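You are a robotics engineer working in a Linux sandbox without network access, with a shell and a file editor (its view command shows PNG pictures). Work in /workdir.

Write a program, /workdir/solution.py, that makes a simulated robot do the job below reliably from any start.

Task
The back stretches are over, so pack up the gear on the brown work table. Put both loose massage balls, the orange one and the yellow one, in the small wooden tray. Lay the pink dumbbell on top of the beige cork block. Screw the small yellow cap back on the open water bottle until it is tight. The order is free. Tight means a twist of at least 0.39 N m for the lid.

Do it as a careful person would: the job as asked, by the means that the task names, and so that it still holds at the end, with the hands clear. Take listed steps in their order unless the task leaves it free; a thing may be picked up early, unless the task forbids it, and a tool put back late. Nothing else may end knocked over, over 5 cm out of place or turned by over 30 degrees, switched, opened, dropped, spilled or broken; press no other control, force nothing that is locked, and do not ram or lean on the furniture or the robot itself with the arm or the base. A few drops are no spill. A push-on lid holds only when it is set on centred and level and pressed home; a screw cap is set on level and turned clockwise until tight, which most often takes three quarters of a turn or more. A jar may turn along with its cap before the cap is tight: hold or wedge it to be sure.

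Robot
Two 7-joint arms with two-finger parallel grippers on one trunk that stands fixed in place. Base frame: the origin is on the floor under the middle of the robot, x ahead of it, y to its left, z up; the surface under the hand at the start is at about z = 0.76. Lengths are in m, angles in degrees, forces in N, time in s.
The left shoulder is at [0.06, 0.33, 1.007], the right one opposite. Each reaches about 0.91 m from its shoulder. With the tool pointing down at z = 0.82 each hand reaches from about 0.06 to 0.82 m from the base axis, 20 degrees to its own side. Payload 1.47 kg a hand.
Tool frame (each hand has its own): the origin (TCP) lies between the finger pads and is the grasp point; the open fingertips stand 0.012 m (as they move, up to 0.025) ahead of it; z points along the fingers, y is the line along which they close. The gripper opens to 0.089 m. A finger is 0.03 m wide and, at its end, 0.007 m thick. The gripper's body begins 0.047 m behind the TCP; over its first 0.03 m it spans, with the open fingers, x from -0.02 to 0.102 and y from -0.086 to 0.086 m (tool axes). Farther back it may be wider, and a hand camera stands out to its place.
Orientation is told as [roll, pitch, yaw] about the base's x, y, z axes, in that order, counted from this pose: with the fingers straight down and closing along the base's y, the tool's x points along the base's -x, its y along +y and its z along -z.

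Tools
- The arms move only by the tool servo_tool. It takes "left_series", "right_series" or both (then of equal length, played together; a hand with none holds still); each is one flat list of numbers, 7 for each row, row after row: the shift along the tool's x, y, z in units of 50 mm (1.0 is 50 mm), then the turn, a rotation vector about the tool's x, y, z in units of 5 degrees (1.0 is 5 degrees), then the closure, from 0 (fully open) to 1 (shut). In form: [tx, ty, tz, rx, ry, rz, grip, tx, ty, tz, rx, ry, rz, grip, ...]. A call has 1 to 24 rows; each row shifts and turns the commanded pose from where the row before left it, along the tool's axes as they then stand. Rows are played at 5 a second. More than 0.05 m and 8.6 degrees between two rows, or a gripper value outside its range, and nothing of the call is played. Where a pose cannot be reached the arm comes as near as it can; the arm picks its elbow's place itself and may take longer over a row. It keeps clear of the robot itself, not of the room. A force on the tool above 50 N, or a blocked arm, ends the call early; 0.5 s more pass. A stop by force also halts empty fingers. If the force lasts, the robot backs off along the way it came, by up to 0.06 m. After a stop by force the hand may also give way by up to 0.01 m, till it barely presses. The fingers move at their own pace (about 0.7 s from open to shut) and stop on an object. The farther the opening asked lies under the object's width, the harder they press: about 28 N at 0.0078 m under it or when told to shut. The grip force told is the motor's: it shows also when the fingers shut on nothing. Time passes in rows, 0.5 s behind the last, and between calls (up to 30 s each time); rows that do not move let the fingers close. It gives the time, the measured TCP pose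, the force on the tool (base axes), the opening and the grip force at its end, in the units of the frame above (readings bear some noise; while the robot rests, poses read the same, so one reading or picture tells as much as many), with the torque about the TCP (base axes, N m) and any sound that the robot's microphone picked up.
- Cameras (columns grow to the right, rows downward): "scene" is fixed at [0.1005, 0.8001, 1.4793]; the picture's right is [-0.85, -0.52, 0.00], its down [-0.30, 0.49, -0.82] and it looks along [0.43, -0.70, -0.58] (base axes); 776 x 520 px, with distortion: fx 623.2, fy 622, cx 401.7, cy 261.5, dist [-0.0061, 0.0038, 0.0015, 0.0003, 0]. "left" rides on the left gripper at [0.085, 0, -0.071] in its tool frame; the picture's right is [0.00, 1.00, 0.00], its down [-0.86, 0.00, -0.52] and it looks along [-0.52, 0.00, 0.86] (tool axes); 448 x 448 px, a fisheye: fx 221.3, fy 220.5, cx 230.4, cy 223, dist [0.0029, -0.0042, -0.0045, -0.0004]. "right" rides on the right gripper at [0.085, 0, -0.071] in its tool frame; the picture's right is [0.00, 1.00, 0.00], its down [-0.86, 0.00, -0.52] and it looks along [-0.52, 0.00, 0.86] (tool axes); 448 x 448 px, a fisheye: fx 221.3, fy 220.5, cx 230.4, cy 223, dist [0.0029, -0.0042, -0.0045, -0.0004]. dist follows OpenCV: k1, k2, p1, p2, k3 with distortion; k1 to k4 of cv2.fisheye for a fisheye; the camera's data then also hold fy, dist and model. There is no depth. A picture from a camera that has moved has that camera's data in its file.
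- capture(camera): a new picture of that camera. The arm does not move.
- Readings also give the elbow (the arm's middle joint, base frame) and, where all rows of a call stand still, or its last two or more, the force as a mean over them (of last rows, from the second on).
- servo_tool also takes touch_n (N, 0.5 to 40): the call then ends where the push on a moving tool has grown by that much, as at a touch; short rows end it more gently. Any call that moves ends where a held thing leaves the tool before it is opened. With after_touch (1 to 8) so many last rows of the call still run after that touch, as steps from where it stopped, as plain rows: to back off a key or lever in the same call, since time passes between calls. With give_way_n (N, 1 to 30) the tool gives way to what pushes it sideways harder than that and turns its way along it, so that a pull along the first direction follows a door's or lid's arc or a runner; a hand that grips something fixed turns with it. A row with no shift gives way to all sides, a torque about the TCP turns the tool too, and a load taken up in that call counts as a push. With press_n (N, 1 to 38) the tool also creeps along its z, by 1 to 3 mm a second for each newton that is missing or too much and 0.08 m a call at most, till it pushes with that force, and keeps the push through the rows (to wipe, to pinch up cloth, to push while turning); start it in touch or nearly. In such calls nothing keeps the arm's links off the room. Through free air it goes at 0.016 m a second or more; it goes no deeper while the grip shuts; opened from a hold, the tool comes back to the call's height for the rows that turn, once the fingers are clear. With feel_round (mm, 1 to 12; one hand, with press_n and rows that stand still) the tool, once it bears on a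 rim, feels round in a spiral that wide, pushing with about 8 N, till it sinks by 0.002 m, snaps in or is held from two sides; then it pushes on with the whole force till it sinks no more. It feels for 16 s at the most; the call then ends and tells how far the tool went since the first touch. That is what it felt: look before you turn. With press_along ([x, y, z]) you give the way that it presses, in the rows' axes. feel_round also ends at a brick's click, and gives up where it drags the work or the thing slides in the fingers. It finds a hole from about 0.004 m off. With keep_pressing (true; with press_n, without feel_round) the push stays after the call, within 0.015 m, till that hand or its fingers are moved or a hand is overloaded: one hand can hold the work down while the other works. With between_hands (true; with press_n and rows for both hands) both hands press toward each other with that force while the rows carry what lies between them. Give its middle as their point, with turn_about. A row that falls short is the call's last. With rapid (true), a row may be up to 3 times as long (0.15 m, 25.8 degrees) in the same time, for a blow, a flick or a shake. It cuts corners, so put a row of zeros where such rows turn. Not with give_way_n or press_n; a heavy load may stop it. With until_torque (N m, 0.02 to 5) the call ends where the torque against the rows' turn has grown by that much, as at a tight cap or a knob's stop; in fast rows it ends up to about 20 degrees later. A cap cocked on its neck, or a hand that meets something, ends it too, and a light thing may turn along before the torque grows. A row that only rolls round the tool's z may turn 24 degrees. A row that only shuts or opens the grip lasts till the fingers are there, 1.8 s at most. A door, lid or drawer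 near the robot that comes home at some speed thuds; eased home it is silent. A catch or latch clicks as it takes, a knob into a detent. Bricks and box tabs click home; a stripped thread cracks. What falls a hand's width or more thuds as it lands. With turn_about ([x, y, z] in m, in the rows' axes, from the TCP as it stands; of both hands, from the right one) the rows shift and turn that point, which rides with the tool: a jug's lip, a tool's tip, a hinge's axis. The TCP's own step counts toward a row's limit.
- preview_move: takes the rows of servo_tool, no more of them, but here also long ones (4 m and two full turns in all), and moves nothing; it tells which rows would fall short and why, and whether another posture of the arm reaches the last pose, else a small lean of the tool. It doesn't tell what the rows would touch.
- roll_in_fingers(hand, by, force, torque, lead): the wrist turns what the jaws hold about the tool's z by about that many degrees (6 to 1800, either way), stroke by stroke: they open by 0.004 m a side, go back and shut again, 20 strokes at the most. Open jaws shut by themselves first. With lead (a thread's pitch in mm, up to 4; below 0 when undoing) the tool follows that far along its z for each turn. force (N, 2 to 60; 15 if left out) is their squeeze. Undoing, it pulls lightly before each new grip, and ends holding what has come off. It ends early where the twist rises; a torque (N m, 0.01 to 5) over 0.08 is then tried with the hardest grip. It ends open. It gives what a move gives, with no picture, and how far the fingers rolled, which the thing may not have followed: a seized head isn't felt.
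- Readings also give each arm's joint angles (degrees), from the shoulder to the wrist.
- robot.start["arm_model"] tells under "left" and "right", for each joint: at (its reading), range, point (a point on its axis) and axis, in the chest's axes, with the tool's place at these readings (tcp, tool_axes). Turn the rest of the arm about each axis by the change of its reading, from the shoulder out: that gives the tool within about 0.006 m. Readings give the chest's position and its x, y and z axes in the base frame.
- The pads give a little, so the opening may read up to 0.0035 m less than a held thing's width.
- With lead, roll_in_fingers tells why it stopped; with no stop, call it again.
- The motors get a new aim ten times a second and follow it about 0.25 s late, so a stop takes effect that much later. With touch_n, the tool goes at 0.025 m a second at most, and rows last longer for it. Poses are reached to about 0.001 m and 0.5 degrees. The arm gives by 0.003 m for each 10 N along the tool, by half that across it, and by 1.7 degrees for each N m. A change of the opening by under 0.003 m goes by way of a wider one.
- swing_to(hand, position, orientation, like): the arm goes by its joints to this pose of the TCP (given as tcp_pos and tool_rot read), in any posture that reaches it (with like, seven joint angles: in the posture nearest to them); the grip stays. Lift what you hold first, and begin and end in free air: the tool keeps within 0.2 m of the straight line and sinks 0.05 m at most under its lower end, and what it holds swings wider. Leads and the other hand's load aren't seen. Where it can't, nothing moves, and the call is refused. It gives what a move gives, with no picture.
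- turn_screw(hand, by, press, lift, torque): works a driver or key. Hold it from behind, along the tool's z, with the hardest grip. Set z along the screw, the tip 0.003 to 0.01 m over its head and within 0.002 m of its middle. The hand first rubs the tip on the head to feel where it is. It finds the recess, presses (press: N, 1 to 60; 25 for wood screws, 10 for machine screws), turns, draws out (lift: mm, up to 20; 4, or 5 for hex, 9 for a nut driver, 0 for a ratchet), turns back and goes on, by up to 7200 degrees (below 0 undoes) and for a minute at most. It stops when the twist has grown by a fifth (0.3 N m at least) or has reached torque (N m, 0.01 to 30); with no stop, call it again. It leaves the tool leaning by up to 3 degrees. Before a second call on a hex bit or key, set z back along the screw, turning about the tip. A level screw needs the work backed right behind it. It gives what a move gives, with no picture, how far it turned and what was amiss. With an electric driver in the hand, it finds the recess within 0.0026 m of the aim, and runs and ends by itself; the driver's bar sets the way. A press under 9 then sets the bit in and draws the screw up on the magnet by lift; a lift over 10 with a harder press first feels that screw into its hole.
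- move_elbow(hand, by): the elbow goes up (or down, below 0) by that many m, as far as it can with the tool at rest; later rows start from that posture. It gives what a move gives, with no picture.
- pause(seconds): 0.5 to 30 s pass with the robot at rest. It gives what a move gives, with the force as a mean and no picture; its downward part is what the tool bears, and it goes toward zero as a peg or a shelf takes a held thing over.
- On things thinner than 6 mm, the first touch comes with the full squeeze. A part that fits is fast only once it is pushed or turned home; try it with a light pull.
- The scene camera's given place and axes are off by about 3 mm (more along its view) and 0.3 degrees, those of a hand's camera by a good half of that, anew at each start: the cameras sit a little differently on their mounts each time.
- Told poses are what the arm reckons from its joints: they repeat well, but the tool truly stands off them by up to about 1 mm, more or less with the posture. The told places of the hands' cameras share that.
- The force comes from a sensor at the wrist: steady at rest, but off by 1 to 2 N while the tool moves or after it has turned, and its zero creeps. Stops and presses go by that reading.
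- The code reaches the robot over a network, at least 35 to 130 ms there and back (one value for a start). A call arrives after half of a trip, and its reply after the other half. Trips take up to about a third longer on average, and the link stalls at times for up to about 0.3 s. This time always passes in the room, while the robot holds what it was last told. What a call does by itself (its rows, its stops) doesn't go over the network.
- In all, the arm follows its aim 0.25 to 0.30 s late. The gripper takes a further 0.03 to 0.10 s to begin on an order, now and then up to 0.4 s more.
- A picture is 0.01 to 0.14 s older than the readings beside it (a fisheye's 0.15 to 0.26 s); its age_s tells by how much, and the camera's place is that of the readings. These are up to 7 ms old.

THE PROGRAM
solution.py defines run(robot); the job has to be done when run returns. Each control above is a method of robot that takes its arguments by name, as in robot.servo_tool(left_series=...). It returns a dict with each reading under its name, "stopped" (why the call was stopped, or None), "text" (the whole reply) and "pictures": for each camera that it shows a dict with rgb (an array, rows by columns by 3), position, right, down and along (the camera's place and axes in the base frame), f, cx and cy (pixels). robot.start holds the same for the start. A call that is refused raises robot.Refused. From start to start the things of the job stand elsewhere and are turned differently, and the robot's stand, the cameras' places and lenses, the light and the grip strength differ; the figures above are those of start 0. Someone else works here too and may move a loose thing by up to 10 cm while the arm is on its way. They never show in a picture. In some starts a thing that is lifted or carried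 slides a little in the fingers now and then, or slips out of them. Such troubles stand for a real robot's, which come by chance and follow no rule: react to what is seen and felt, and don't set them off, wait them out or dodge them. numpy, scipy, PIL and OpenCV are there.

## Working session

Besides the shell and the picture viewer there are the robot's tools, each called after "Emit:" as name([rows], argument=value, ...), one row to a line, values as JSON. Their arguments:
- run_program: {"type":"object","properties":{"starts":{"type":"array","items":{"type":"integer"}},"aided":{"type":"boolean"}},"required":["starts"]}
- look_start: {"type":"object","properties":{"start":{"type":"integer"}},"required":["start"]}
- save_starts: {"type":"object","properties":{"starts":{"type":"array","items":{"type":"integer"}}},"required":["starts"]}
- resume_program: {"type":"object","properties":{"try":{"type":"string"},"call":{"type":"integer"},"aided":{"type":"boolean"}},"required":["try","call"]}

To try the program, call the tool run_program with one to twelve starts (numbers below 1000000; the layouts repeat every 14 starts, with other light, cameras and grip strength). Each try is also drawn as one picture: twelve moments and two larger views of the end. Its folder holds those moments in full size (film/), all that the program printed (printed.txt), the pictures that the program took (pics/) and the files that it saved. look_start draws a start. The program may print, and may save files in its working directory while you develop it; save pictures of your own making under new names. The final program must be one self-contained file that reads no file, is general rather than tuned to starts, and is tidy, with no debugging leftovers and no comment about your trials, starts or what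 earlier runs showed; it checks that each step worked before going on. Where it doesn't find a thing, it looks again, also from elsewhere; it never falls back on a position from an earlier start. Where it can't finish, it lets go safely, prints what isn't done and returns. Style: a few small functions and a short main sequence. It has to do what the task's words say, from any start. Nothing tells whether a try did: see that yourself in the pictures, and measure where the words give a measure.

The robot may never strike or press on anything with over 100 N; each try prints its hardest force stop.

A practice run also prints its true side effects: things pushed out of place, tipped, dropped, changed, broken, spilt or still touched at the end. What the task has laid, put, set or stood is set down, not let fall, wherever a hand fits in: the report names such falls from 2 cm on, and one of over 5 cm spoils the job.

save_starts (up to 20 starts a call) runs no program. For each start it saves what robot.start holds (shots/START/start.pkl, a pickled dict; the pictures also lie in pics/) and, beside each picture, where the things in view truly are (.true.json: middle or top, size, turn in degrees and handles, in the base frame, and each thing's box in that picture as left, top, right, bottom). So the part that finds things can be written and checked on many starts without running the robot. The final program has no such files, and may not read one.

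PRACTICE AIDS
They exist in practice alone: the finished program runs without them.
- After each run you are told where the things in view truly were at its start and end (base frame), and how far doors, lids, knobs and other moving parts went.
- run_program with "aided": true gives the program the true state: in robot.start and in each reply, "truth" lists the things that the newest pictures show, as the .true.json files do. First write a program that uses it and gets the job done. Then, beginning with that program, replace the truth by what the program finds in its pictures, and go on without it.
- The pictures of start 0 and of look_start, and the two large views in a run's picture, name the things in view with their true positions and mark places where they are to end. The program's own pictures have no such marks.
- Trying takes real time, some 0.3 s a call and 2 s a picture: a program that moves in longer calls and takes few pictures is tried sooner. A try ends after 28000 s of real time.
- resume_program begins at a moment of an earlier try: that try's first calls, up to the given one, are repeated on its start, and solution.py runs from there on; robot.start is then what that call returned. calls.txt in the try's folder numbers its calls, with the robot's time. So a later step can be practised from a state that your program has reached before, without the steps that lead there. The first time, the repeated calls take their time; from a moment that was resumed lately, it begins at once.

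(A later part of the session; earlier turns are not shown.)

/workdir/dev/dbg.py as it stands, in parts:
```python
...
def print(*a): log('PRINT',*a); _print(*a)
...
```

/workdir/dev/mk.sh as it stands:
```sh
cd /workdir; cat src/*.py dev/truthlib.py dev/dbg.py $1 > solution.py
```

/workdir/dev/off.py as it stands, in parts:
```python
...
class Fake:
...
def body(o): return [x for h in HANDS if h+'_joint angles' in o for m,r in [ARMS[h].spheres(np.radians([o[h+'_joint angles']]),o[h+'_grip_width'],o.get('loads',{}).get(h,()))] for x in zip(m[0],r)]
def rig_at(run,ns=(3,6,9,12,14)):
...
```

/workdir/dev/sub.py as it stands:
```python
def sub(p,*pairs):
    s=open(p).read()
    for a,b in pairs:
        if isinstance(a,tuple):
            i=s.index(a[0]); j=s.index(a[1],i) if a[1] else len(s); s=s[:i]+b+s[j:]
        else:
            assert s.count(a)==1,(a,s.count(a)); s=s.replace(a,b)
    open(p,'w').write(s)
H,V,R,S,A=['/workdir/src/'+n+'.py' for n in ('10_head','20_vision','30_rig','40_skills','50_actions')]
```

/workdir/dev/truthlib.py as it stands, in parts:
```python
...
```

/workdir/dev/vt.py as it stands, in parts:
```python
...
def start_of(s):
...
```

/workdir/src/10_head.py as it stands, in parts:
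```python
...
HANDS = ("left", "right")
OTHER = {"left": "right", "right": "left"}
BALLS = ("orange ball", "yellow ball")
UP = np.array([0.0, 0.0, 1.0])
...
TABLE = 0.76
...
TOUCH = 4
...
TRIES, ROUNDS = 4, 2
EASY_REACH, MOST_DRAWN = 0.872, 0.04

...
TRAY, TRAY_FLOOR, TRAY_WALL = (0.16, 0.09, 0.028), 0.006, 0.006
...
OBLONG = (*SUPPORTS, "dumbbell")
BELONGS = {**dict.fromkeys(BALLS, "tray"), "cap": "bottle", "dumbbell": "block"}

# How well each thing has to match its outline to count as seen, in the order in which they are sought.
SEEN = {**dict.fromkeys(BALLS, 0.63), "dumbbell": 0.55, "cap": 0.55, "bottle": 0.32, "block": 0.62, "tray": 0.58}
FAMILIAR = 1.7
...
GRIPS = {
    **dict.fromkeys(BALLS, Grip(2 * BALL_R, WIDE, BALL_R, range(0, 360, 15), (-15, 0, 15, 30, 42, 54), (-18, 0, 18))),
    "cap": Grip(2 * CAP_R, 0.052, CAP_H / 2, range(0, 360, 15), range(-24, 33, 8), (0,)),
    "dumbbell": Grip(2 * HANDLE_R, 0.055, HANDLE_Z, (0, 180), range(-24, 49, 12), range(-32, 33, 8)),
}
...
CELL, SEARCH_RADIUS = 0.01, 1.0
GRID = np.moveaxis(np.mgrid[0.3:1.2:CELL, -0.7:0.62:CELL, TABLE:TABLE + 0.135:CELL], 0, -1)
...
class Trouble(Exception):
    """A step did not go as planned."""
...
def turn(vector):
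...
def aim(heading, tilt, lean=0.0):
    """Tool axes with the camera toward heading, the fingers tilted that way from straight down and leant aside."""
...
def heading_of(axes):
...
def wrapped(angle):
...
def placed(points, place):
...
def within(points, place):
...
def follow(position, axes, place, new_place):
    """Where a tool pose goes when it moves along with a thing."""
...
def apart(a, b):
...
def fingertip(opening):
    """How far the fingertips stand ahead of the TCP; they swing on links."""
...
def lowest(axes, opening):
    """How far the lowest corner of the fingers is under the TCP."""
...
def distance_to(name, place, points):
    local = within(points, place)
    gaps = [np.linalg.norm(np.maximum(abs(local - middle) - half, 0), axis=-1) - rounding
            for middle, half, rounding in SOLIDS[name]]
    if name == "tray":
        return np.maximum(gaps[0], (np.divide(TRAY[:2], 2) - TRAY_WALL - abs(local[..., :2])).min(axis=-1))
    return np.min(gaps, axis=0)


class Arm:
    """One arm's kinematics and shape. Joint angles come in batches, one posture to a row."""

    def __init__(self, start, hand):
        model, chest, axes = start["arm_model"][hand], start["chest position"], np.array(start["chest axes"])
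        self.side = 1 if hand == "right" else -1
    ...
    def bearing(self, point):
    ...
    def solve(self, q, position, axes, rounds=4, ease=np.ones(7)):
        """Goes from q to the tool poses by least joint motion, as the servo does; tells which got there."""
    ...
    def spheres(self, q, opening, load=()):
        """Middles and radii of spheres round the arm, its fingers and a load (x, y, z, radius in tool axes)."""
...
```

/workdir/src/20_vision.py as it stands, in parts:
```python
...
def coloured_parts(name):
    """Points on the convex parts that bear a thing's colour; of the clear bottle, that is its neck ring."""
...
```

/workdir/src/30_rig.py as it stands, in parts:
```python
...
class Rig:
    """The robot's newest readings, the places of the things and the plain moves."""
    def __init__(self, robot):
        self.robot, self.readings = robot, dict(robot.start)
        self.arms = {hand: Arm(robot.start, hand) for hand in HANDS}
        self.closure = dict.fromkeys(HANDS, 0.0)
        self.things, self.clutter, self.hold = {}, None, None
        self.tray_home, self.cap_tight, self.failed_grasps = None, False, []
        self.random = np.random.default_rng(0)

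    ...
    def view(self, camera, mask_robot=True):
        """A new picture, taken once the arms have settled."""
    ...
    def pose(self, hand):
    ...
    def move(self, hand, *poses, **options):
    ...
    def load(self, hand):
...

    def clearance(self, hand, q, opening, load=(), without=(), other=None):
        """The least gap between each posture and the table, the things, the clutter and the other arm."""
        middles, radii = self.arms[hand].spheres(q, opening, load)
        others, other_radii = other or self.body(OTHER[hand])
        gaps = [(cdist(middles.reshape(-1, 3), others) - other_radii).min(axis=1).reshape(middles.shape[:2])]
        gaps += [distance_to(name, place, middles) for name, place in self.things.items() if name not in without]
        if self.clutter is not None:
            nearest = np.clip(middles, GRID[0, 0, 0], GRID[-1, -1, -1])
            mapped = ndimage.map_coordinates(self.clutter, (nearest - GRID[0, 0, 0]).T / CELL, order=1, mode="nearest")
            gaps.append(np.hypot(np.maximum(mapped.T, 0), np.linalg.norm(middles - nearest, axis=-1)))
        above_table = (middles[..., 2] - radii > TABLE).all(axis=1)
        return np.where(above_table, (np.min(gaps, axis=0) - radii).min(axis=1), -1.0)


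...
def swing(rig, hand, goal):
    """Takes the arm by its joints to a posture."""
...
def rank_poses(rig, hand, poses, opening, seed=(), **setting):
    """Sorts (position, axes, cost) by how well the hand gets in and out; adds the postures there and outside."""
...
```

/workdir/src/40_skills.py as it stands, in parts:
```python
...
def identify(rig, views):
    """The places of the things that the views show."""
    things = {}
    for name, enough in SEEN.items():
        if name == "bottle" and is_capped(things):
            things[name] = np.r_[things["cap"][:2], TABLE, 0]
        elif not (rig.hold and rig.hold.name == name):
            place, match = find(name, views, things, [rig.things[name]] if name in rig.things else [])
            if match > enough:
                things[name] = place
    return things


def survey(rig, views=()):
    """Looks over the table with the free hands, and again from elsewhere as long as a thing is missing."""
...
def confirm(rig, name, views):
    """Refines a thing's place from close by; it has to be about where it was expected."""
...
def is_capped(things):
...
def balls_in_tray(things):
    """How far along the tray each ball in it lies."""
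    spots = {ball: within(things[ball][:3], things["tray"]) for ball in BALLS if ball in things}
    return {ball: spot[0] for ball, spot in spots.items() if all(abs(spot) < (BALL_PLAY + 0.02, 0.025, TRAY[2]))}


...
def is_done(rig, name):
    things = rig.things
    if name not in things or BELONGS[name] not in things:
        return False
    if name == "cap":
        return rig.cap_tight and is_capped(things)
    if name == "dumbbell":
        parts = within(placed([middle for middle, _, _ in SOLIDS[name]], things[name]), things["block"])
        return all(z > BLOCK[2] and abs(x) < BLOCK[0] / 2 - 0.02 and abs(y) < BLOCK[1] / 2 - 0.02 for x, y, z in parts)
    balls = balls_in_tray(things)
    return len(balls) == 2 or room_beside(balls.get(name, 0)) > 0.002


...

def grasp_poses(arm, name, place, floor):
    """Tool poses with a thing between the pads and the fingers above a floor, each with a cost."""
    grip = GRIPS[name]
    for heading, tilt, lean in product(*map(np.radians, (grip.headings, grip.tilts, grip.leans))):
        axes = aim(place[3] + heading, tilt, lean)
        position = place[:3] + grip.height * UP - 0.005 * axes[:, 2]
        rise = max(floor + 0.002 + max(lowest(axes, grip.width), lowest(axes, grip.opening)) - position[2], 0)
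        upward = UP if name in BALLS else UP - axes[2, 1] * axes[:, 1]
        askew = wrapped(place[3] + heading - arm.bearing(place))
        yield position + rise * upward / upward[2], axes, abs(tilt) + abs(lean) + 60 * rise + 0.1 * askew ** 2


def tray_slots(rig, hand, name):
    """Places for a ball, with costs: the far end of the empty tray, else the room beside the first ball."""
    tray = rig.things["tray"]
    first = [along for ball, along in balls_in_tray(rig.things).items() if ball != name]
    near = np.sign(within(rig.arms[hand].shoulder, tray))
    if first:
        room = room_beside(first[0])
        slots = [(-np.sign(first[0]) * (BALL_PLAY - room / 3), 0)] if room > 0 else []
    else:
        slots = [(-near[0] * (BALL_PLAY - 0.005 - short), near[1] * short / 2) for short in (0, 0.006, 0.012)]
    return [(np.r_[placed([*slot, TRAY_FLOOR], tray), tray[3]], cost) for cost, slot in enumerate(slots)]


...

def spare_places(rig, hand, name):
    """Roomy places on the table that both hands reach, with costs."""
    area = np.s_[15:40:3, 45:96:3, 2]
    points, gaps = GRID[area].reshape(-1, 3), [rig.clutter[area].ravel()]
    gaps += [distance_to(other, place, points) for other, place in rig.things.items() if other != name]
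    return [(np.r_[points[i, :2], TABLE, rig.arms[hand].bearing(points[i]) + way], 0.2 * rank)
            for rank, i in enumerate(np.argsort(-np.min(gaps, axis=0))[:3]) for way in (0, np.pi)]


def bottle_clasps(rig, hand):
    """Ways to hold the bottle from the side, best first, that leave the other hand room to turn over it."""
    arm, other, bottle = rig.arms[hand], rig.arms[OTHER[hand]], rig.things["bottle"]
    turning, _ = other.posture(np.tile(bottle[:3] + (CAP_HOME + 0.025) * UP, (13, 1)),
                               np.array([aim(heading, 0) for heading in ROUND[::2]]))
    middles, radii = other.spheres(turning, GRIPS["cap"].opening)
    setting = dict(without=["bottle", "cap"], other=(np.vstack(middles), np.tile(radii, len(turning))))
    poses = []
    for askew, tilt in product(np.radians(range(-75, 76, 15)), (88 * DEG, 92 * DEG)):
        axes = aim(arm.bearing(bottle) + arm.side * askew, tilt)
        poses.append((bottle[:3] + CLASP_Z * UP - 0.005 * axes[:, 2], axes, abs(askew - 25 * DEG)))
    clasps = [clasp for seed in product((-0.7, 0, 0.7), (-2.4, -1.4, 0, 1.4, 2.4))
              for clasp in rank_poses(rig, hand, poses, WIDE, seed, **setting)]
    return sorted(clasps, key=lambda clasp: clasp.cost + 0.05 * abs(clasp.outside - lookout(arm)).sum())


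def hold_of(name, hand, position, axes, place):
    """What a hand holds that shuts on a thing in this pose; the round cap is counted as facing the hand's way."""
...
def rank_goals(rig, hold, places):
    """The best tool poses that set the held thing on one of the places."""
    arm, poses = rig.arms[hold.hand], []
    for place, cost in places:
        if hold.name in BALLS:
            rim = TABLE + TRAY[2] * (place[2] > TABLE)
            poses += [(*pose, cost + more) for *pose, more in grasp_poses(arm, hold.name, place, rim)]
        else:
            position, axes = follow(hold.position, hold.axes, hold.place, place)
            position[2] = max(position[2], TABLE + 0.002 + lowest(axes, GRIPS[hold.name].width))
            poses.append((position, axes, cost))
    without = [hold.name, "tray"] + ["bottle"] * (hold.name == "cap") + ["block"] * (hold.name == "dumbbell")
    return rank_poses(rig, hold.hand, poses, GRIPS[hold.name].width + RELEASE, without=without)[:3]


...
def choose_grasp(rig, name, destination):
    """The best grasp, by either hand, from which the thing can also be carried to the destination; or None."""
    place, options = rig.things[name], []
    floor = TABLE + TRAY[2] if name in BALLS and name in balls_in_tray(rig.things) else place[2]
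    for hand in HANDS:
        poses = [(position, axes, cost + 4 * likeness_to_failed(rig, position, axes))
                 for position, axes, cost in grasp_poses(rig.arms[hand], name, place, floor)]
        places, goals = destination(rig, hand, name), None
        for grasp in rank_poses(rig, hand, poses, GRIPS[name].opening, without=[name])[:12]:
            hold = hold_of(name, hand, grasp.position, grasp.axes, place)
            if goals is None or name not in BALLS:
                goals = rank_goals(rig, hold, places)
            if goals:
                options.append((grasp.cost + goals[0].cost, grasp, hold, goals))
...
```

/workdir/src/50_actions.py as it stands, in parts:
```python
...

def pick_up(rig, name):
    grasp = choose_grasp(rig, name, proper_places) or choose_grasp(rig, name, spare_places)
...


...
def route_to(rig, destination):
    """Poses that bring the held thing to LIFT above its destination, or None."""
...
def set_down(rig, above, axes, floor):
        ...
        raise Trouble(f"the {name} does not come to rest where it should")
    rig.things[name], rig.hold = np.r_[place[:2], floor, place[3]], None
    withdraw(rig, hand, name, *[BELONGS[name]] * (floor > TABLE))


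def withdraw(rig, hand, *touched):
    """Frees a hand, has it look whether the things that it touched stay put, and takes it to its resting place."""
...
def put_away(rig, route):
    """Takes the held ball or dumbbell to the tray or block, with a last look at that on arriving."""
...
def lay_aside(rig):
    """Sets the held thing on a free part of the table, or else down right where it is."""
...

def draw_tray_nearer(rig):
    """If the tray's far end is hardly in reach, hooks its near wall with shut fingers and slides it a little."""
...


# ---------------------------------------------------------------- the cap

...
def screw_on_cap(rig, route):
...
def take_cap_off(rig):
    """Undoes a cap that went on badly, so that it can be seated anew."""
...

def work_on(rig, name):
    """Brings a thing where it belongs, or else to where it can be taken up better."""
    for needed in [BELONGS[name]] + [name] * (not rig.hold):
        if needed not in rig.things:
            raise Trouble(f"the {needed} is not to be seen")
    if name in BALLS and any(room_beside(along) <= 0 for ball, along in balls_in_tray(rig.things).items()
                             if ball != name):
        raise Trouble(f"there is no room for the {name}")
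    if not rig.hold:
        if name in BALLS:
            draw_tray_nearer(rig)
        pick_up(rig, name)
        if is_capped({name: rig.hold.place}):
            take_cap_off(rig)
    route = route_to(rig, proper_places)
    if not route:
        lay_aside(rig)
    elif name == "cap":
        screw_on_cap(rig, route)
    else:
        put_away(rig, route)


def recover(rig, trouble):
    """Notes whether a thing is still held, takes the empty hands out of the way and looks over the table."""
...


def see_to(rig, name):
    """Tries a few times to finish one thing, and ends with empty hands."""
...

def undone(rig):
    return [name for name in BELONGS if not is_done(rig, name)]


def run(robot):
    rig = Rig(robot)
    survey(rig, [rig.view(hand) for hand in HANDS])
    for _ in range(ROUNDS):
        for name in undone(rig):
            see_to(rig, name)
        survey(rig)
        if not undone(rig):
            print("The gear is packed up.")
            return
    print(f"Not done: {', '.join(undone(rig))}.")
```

```bash
cd /workdir && cat > dev/mc.py <<'EOF'
exec(open('dev/off.py').read())
from multiprocessing import Pool
import os
cv2.setNumThreads(1)
RUNS={0:'022_start14',1:'022_start15',2:'022_start16',3:'022_start17',4:'022_start18',5:'022_start19',6:'022_start20',7:'022_start21',8:'026_start8',9:'022_start23',10:'022_start24',11:'022_start25',12:'023_start26',13:'022_start27'}
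def rig_l(l):
    f=f'dev/rig{l}.pkl'
    if not os.path.exists(f):
        r=rig_at(RUNS[l]); pickle.dump((r.readings,r.things,r.clutter),open(f,'wb'))
    r=Rig(Fake(start_of(l))); r.readings,r.things,r.clutter=pickle.load(open(f,'rb')); return r
def moved(rig,name,rg):
    home=rig.things[name]
    while True:
        a=rg.uniform(0,6.28); p=home+np.r_[rg.uniform(.05,.1)*np.array([np.cos(a),np.sin(a)]),0,rg.uniform(-.15,.15)]
        pts=placed(np.vstack(coloured_parts(name))[::37],p)
        if min(distance_to(n,q,pts).min() for n,q in rig.things.items() if n!=name)<.005 or p[1]>.42 or p[0]<.38: continue
        if ndimage.map_coordinates(rig.clutter,(pts-GRID[0,0,0]).T/CELL,order=1,mode='nearest').min()<-.003: continue
        return p
def one(l):
    rig=rig_l(l); rg=np.random.default_rng(l); home=rig.things['dumbbell']; bad=[]
    for k in range(30):
        rig.things['dumbbell']=home; p=rig.things['dumbbell']=moved(rig,'dumbbell',rg)
        if not any(rank_poses(rig,h,list(grasp_poses(rig.arms[h],'dumbbell',p,p[2])),GRIPS['dumbbell'].opening,without=['dumbbell']) for h in HANDS):
            arm=rig.arms['left']; bad.append((int(apart(p,arm.shoulder)*1000),int(np.degrees((p[3]-arm.bearing(p)+np.pi/2)%np.pi-np.pi/2))))
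    return l,len(bad),sorted(bad)
if __name__=='__main__':
  with Pool(2) as p:
    for r in p.imap(one,range(14)): print(r,flush=True)
EOF
OMP_NUM_THREADS=1 timeout 570 python3 dev/mc.py
```

```text
(0, 0, [])
(1, 0, [])
(2, 0, [])
(3, 0, [])
(4, 1, [(552, -77)])
(5, 1, [(582, 23)])
(6, 0, [])
(7, 0, [])
(8, 0, [])
(9, 0, [])
(10, 0, [])
(11, 0, [])
(12, 0, [])
(13, 0, [])
```

```bash
cd /workdir && cat > dev/e.py <<'EOF'
exec(open('dev/sub.py').read())
def cut(f,a,b,new):
    s=open(f).read(); i=s.index(a); j=s.index(b,i); open(f,'w').write(s[:i]+new+s[j:])
sub(H,("EASY_REACH, MOST_DRAWN = 0.872, 0.04","EASY_REACH, FULL_REACH = 0.87, 0.895\nSTROKE, MOST_STROKES = 0.035, 4"),
('''"cap": "bottle", "dumbbell": "block"}
''','''"cap": "bottle", "dumbbell": "block"}
JOBS = {**dict.fromkeys(BALLS, "in the tray"), "tray": "back in its place", "cap": "tight on the bottle",
        "dumbbell": "on the block"}
'''))
sub(R,("self.tray_home, self.cap_tight, self.failed_grasps = None, False, []","self.tray_strokes, self.failed_grasps, self.cap_tight = [], [], False"))
cut(R,"    def clearance(","\n\n# ---",'''    def gaps(self, points, without=()):
        """How far points are from the things and the clutter."""
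        gaps = [distance_to(name, place, points) for name, place in self.things.items() if name not in without]
        nearest = np.clip(points, GRID[0, 0, 0], GRID[-1, -1, -1])
        mapped = ndimage.map_coordinates(self.clutter, (nearest - GRID[0, 0, 0]).T / CELL, order=1, mode="nearest")
        return np.min([*gaps, np.hypot(np.maximum(mapped.T, 0), np.linalg.norm(points - nearest, axis=-1))], axis=0)

    def clearance(self, hand, q, opening, load=(), without=(), other=None):
        """The least gap between each posture and the table, the things, the clutter and the other arm."""
        middles, radii = self.arms[hand].spheres(q, opening, load)
        others, other_radii = other or self.body(OTHER[hand])
        to_other = (cdist(middles.reshape(-1, 3), others) - other_radii).min(axis=1).reshape(middles.shape[:2])
        above_table = (middles[..., 2] - radii > TABLE).all(axis=1)
        return np.where(above_table, (np.minimum(to_other, self.gaps(middles, without)) - radii).min(axis=1), -1.0)
''')
sub(R,("self.things, self.clutter, self.hold = {}, None, None","self.things, self.clutter, self.hold = {}, np.zeros(GRID.shape[:3]), None"))
cut(S,"def spare_places(","def bottle_clasps",'''def spare_places(rig, hand, name):
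    """Roomy places on the table that both hands reach, with costs."""
    points = GRID[15:40:3, 45:96:3, 2].reshape(-1, 3)
    return [(np.r_[point[:2], TABLE, rig.arms[hand].bearing(point) + way], 0.2 * rank)
            for rank, point in enumerate(points[np.argsort(-rig.gaps(points, [name]))[:3]]) for way in (0, np.pi)]


''')
sub(S,('''    things = rig.things
    if name not in things or''','''    things = rig.things
    if name == "tray":
        return not rig.tray_strokes
    if name not in things or'''),
("for ball in BALLS if ball in things}","for ball in BALLS if {ball, \"tray\"} <= set(things)}"),
('''                things[name] = place
    return things
''','''                things[name] = place
    for ball in balls_in_tray(things):
        things[ball][2] = TABLE + TRAY_FLOOR
    return things
'''),
('''    floor = TABLE + TRAY[2] if name in BALLS and name in balls_in_tray(rig.things) else place[2]
''',''),("grasp_poses(rig.arms[hand], name, place, floor)]","grasp_poses(rig, hand, name, place)]"),
('''            rim = TABLE + TRAY[2] * (place[2] > TABLE)
            poses += [(*pose, cost + more) for *pose, more in grasp_poses(arm, hold.name, place, rim)]
''','''            poses += [(*pose, cost + more) for *pose, more in grasp_poses(rig, hold.hand, hold.name, place)]
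'''),("    arm, poses = rig.arms[hold.hand], []\n","    poses = []\n"))
cut(S,"def grasp_poses(","def tray_slots",'''def grasp_poses(rig, hand, name, place):
    """Tool poses round a thing, with costs. In the tray the fingers keep to its rim and avoid wedging between its sides."""
    grip, bearing = GRIPS[name], rig.arms[hand].bearing(place)
    in_tray = name in balls_in_tray(rig.things | {name: place})
    floor = TABLE + TRAY[2] if in_tray else place[2]
    for heading, tilt, lean in product(*map(np.radians, (grip.headings, grip.tilts, grip.leans))):
        heading += place[3]
        axes = aim(heading, tilt, lean)
        position = place[:3] + grip.height * UP - 0.005 * axes[:, 2]
        rise = max(floor + 0.002 + max(lowest(axes, grip.width), lowest(axes, grip.opening)) - position[2], 0)
        upward = UP if name in BALLS else UP - axes[2, 1] * axes[:, 1]
        wedged = in_tray and abs(np.sin(heading - rig.things["tray"][3])) < 0.4
        cost = abs(tilt) + abs(lean) + 60 * rise + 3 * (rise > 0.02) + 2 * wedged + 0.1 * wrapped(heading - bearing) ** 2
        yield position + rise * upward / upward[2], axes, cost


''')
cut(A,"def draw_tray_nearer(","# ---------------------------------------------------------------- the cap",'''# ---------------------------------------------------------------- the tray

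def slide_tray(rig, hand, wall, way):
    """Slides the tray by a stroke, with shut fingertips on the inside (way 1) or outside (way -1) of one wall."""
    expected = rig.things["tray"]
    to_wall = abs(wall @ turn(expected[3] * UP)) @ TRAY / 2
    tip = expected[:3] + (to_wall - 0.01 - 0.023 * way) * wall + (0.02 + 0.003 * way) * UP
    slants = {tilt: aim(rig.arms[hand].bearing(tip), tilt) for tilt in np.radians([30, 36, 42, 48, 54])}
    poses = [(tip - fingertip(0) * axes[:, 2], axes, tilt) for tilt, axes in slants.items()]
    stroke = way * STROKE * wall
    hooks = [hook for hook in rank_poses(rig, hand, poses, 0.0, without=["tray"])
             if rig.arms[hand].solve(hook.posture, hook.position + stroke, hook.axes[None], 8)[1][0]]
    if not hooks:
        raise Trouble("the tray is out of reach")
    rig.grip(hand, 0.002)
    swing(rig, hand, hooks[0].outside)
    position, axes = follow(hooks[0].position, hooks[0].axes, expected, confirm(rig, "tray", [rig.view(hand)]))
    rig.move(hand, (position + 0.02 * UP, axes), (position, axes), touch_n=TOUCH)
    rig.tray_strokes = rig.tray_strokes + [(hand, wall)] if way > 0 else rig.tray_strokes[:-1]
    for name in ["tray", *balls_in_tray(rig.things)]:
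        rig.things[name] = rig.things[name] + [*stroke, 0]
    rig.move(hand, (position + stroke, axes), touch_n=3 * TOUCH)
    rig.move(hand, (position + 0.85 * stroke + 0.02 * UP, axes))
    withdraw(rig, hand, "tray")


def bring_tray_in_reach(rig, name):
    """Draws the tray nearer, where the table is free, as long as the ball's place in it is hard to reach."""
    for _ in range(MOST_STROKES + 1):
        reaches = [(apart(rig.arms[hand].shoulder, slot), hand)
                   for hand in HANDS for slot, _ in tray_slots(rig, hand, name)[:1]]
        if not reaches:
            break
        (reach, hand), tray = min(reaches), rig.things["tray"]
        walls = np.vstack([way * turn(tray[3] * UP).T[:2] for way in (1, -1)])
        wall = walls[np.argmax(walls @ (rig.arms[hand].shoulder - tray[:3]))]
        swept = placed(np.mgrid[-0.5:0.5:9j, -0.5:0.5:5j, 1:2].T * TRAY, tray) + STROKE * wall
        free = rig.gaps(swept, ["tray", *balls_in_tray(rig.things)]).min() > 0.005
        if reach > EASY_REACH and free and len(rig.tray_strokes) < MOST_STROKES:
            slide_tray(rig, hand, wall, 1)
        elif reach < FULL_REACH:
            return
    raise Trouble(f"the tray has no room within reach for the {name}")


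''')
cut(A,"    for needed in [BELONGS","        pick_up(rig, name)",'''    if name == "tray":
        slide_tray(rig, *rig.tray_strokes[-1], -1)
        return
    for needed in [BELONGS[name]] + [name] * (not rig.hold):
        if needed not in rig.things:
            raise Trouble(f"the {needed} is not to be seen")
    if not rig.hold:
        if name in BALLS:
            bring_tray_in_reach(rig, name)
''')
cut(A,"def work_on(","def recover(",'''def work_on(rig, name):
    """Brings a thing where it belongs, or else to where it can be taken up better."""
    for needed in [BELONGS.get(name, name)] + [name] * (not rig.hold):
        if needed not in rig.things:
            raise Trouble(f"the {needed} is not to be seen")
    if name == "tray":
        slide_tray(rig, *rig.tray_strokes[-1], -1)
        return
    if not rig.hold:
        if name in BALLS:
            bring_tray_in_reach(rig, name)
        pick_up(rig, name)
        if is_capped({name: rig.hold.place}):
            take_cap_off(rig)
    route = route_to(rig, proper_places)
    if not route:
        lay_aside(rig)
    elif name == "cap":
        screw_on_cap(rig, route)
    else:
        put_away(rig, route)


''')
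s=open(A).read(); s=s[:s.index('def undone(')]+'''def run(robot):
    rig = Rig(robot)
    survey(rig, [rig.view(hand) for hand in HANDS])
    for _ in range(ROUNDS):
        for name in JOBS:
            see_to(rig, name)
        survey(rig)
        undone = [f"the {name} is not {state}" for name, state in JOBS.items() if not is_done(rig, name)]
        if not undone:
            break
    print(f"Not done: {'; '.join(undone)}." if undone else "The gear is packed up.")
'''
open(A,'w').write(s)
sub(A,('''    rig.things[name], rig.hold = np.r_[place[:2], floor, place[3]], None
''','''    if name in BALLS:
        rig.move(hand, (rig.pose(hand)[0] + 0.0012 * UP, axes))  # or the opening fingers would drag the tray's rim
    rig.things[name], rig.hold = np.r_[place[:2], floor, place[3]], None
'''))
EOF
python3 dev/e.py; sh dev/mk.sh; cat src/*.py | awk 'length>120'; cat > dev/t.py <<'EOF'
exec(open('dev/mc.py').read().split('if __name__')[0])
for l in range(14):
    rig=rig_l(l); out=''
    if l==0: rig.things['tray']=rig.things['tray']+[-.035,0,0,0]
    if l==11: rig.things['tray']=rig.things['tray']+[-.066,.022,0,0]
    for b in BALLS:
        g=choose_grasp(rig,b,proper_places)
        if not g: out+=' none'; g=choose_grasp(rig,b,spare_places); g=g._replace(hand=OTHER[g.hand])
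        h=hold_of(b,g.hand,g.position,g.axes,rig.things.pop(b)); sl=tray_slots(rig,g.hand,b); goal=rank_goals(rig,h,sl)[0]; t=rig.things['tray']
        out+=f' | {g.hand} {g.cost:.1f} goal {goal.cost:.1f} {within(goal.position,t)*1000//1} tilt {np.degrees(np.arccos(-goal.axes[2,2])):.0f} ask {np.degrees((heading_of(goal.axes)-t[3]+np.pi/2)%np.pi-np.pi/2):.0f}'
        rig.things[b]=sl[0][0]
    print(l,out,flush=True)
EOF
timeout 500 python3 dev/t.py
```

```text
    """Tool poses round a thing, with costs. In the tray the fingers keep to its rim and avoid wedging between its sides."""
        cost = abs(tilt) + abs(lean) + 60 * rise + 3 * (rise > 0.02) + 2 * wedged + 0.1 * wrapped(heading - bearing) ** 2
0  | right 0.0 goal 2.7 [34.  2. 54.] tilt 54 ask -45 | right 0.6 goal 2.7 [-41.   2.  54.] tilt 54 ask -30
1  | right 0.0 goal 1.3 [-36.   1.  54.] tilt 30 ask 45 | right 0.0 goal 1.6 [37.  1. 61.] tilt 18 ask -30
2  | right 0.3 goal 1.4 [-36.   1.  54.] tilt 30 ask 30 | right 0.0 goal 1.3 [37.  0. 53.] tilt 15 ask 30
3  | right 0.0 goal 1.4 [36.  2. 54.] tilt 30 ask -60 | right 0.0 goal 1.2 [-38.   0.  53.] tilt 15 ask -30
4  | right 0.0 goal 1.7 [35.  1. 54.] tilt 30 ask -30 | right 0.3 goal 1.3 [-38.   0.  53.] tilt 15 ask -30
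5  | right 0.0 goal 1.3 [-37.   2.  54.] tilt 30 ask 60 | right 0.0 goal 3.0 [39.  2. 55.] tilt 42 ask 45
6  | right 0.0 goal 0.9 [-37.   0.  53.] tilt 15 ask 45 | right 0.0 goal 0.7 [36. -1. 50.] tilt 0 ask 30
7  | right 0.0 goal 1.0 [-37.   0.  53.] tilt 15 ask 45 | right 0.3 goal 1.2 [37.  0. 53.] tilt 15 ask 30
8  | left 0.0 goal 0.5 [-38.  -1.  50.] tilt 0 ask 75 | right 0.6 goal 0.7 [36. -1. 50.] tilt 0 ask -30
9  | right 0.0 goal 1.9 [-36.   2.  55.] tilt 42 ask 45 | right 0.3 goal 1.6 [37.  0. 53.] tilt 15 ask 30
10  | right 0.0 goal 0.5 [37.  0. 50.] tilt 0 ask -45 | right 0.6 goal 0.7 [-37.  -1.  50.] tilt 0 ask -30
11  | right 0.0 goal 2.2 [-35.   1.  55.] tilt 42 ask 30 | right 0.4 goal 1.7 [38.  1. 54.] tilt 30 ask 30
12  | right 0.0 goal 0.9 [37.  1. 53.] tilt 15 ask -75 | right 0.5 goal 1.3 [-38.   0.  53.] tilt 15 ask -30
13  | right 0.0 goal 0.5 [37. -1. 50.] tilt 0 ask -60 | right 0.3 goal 0.7 [-37.  -1.  50.] tilt 0 ask -30
```

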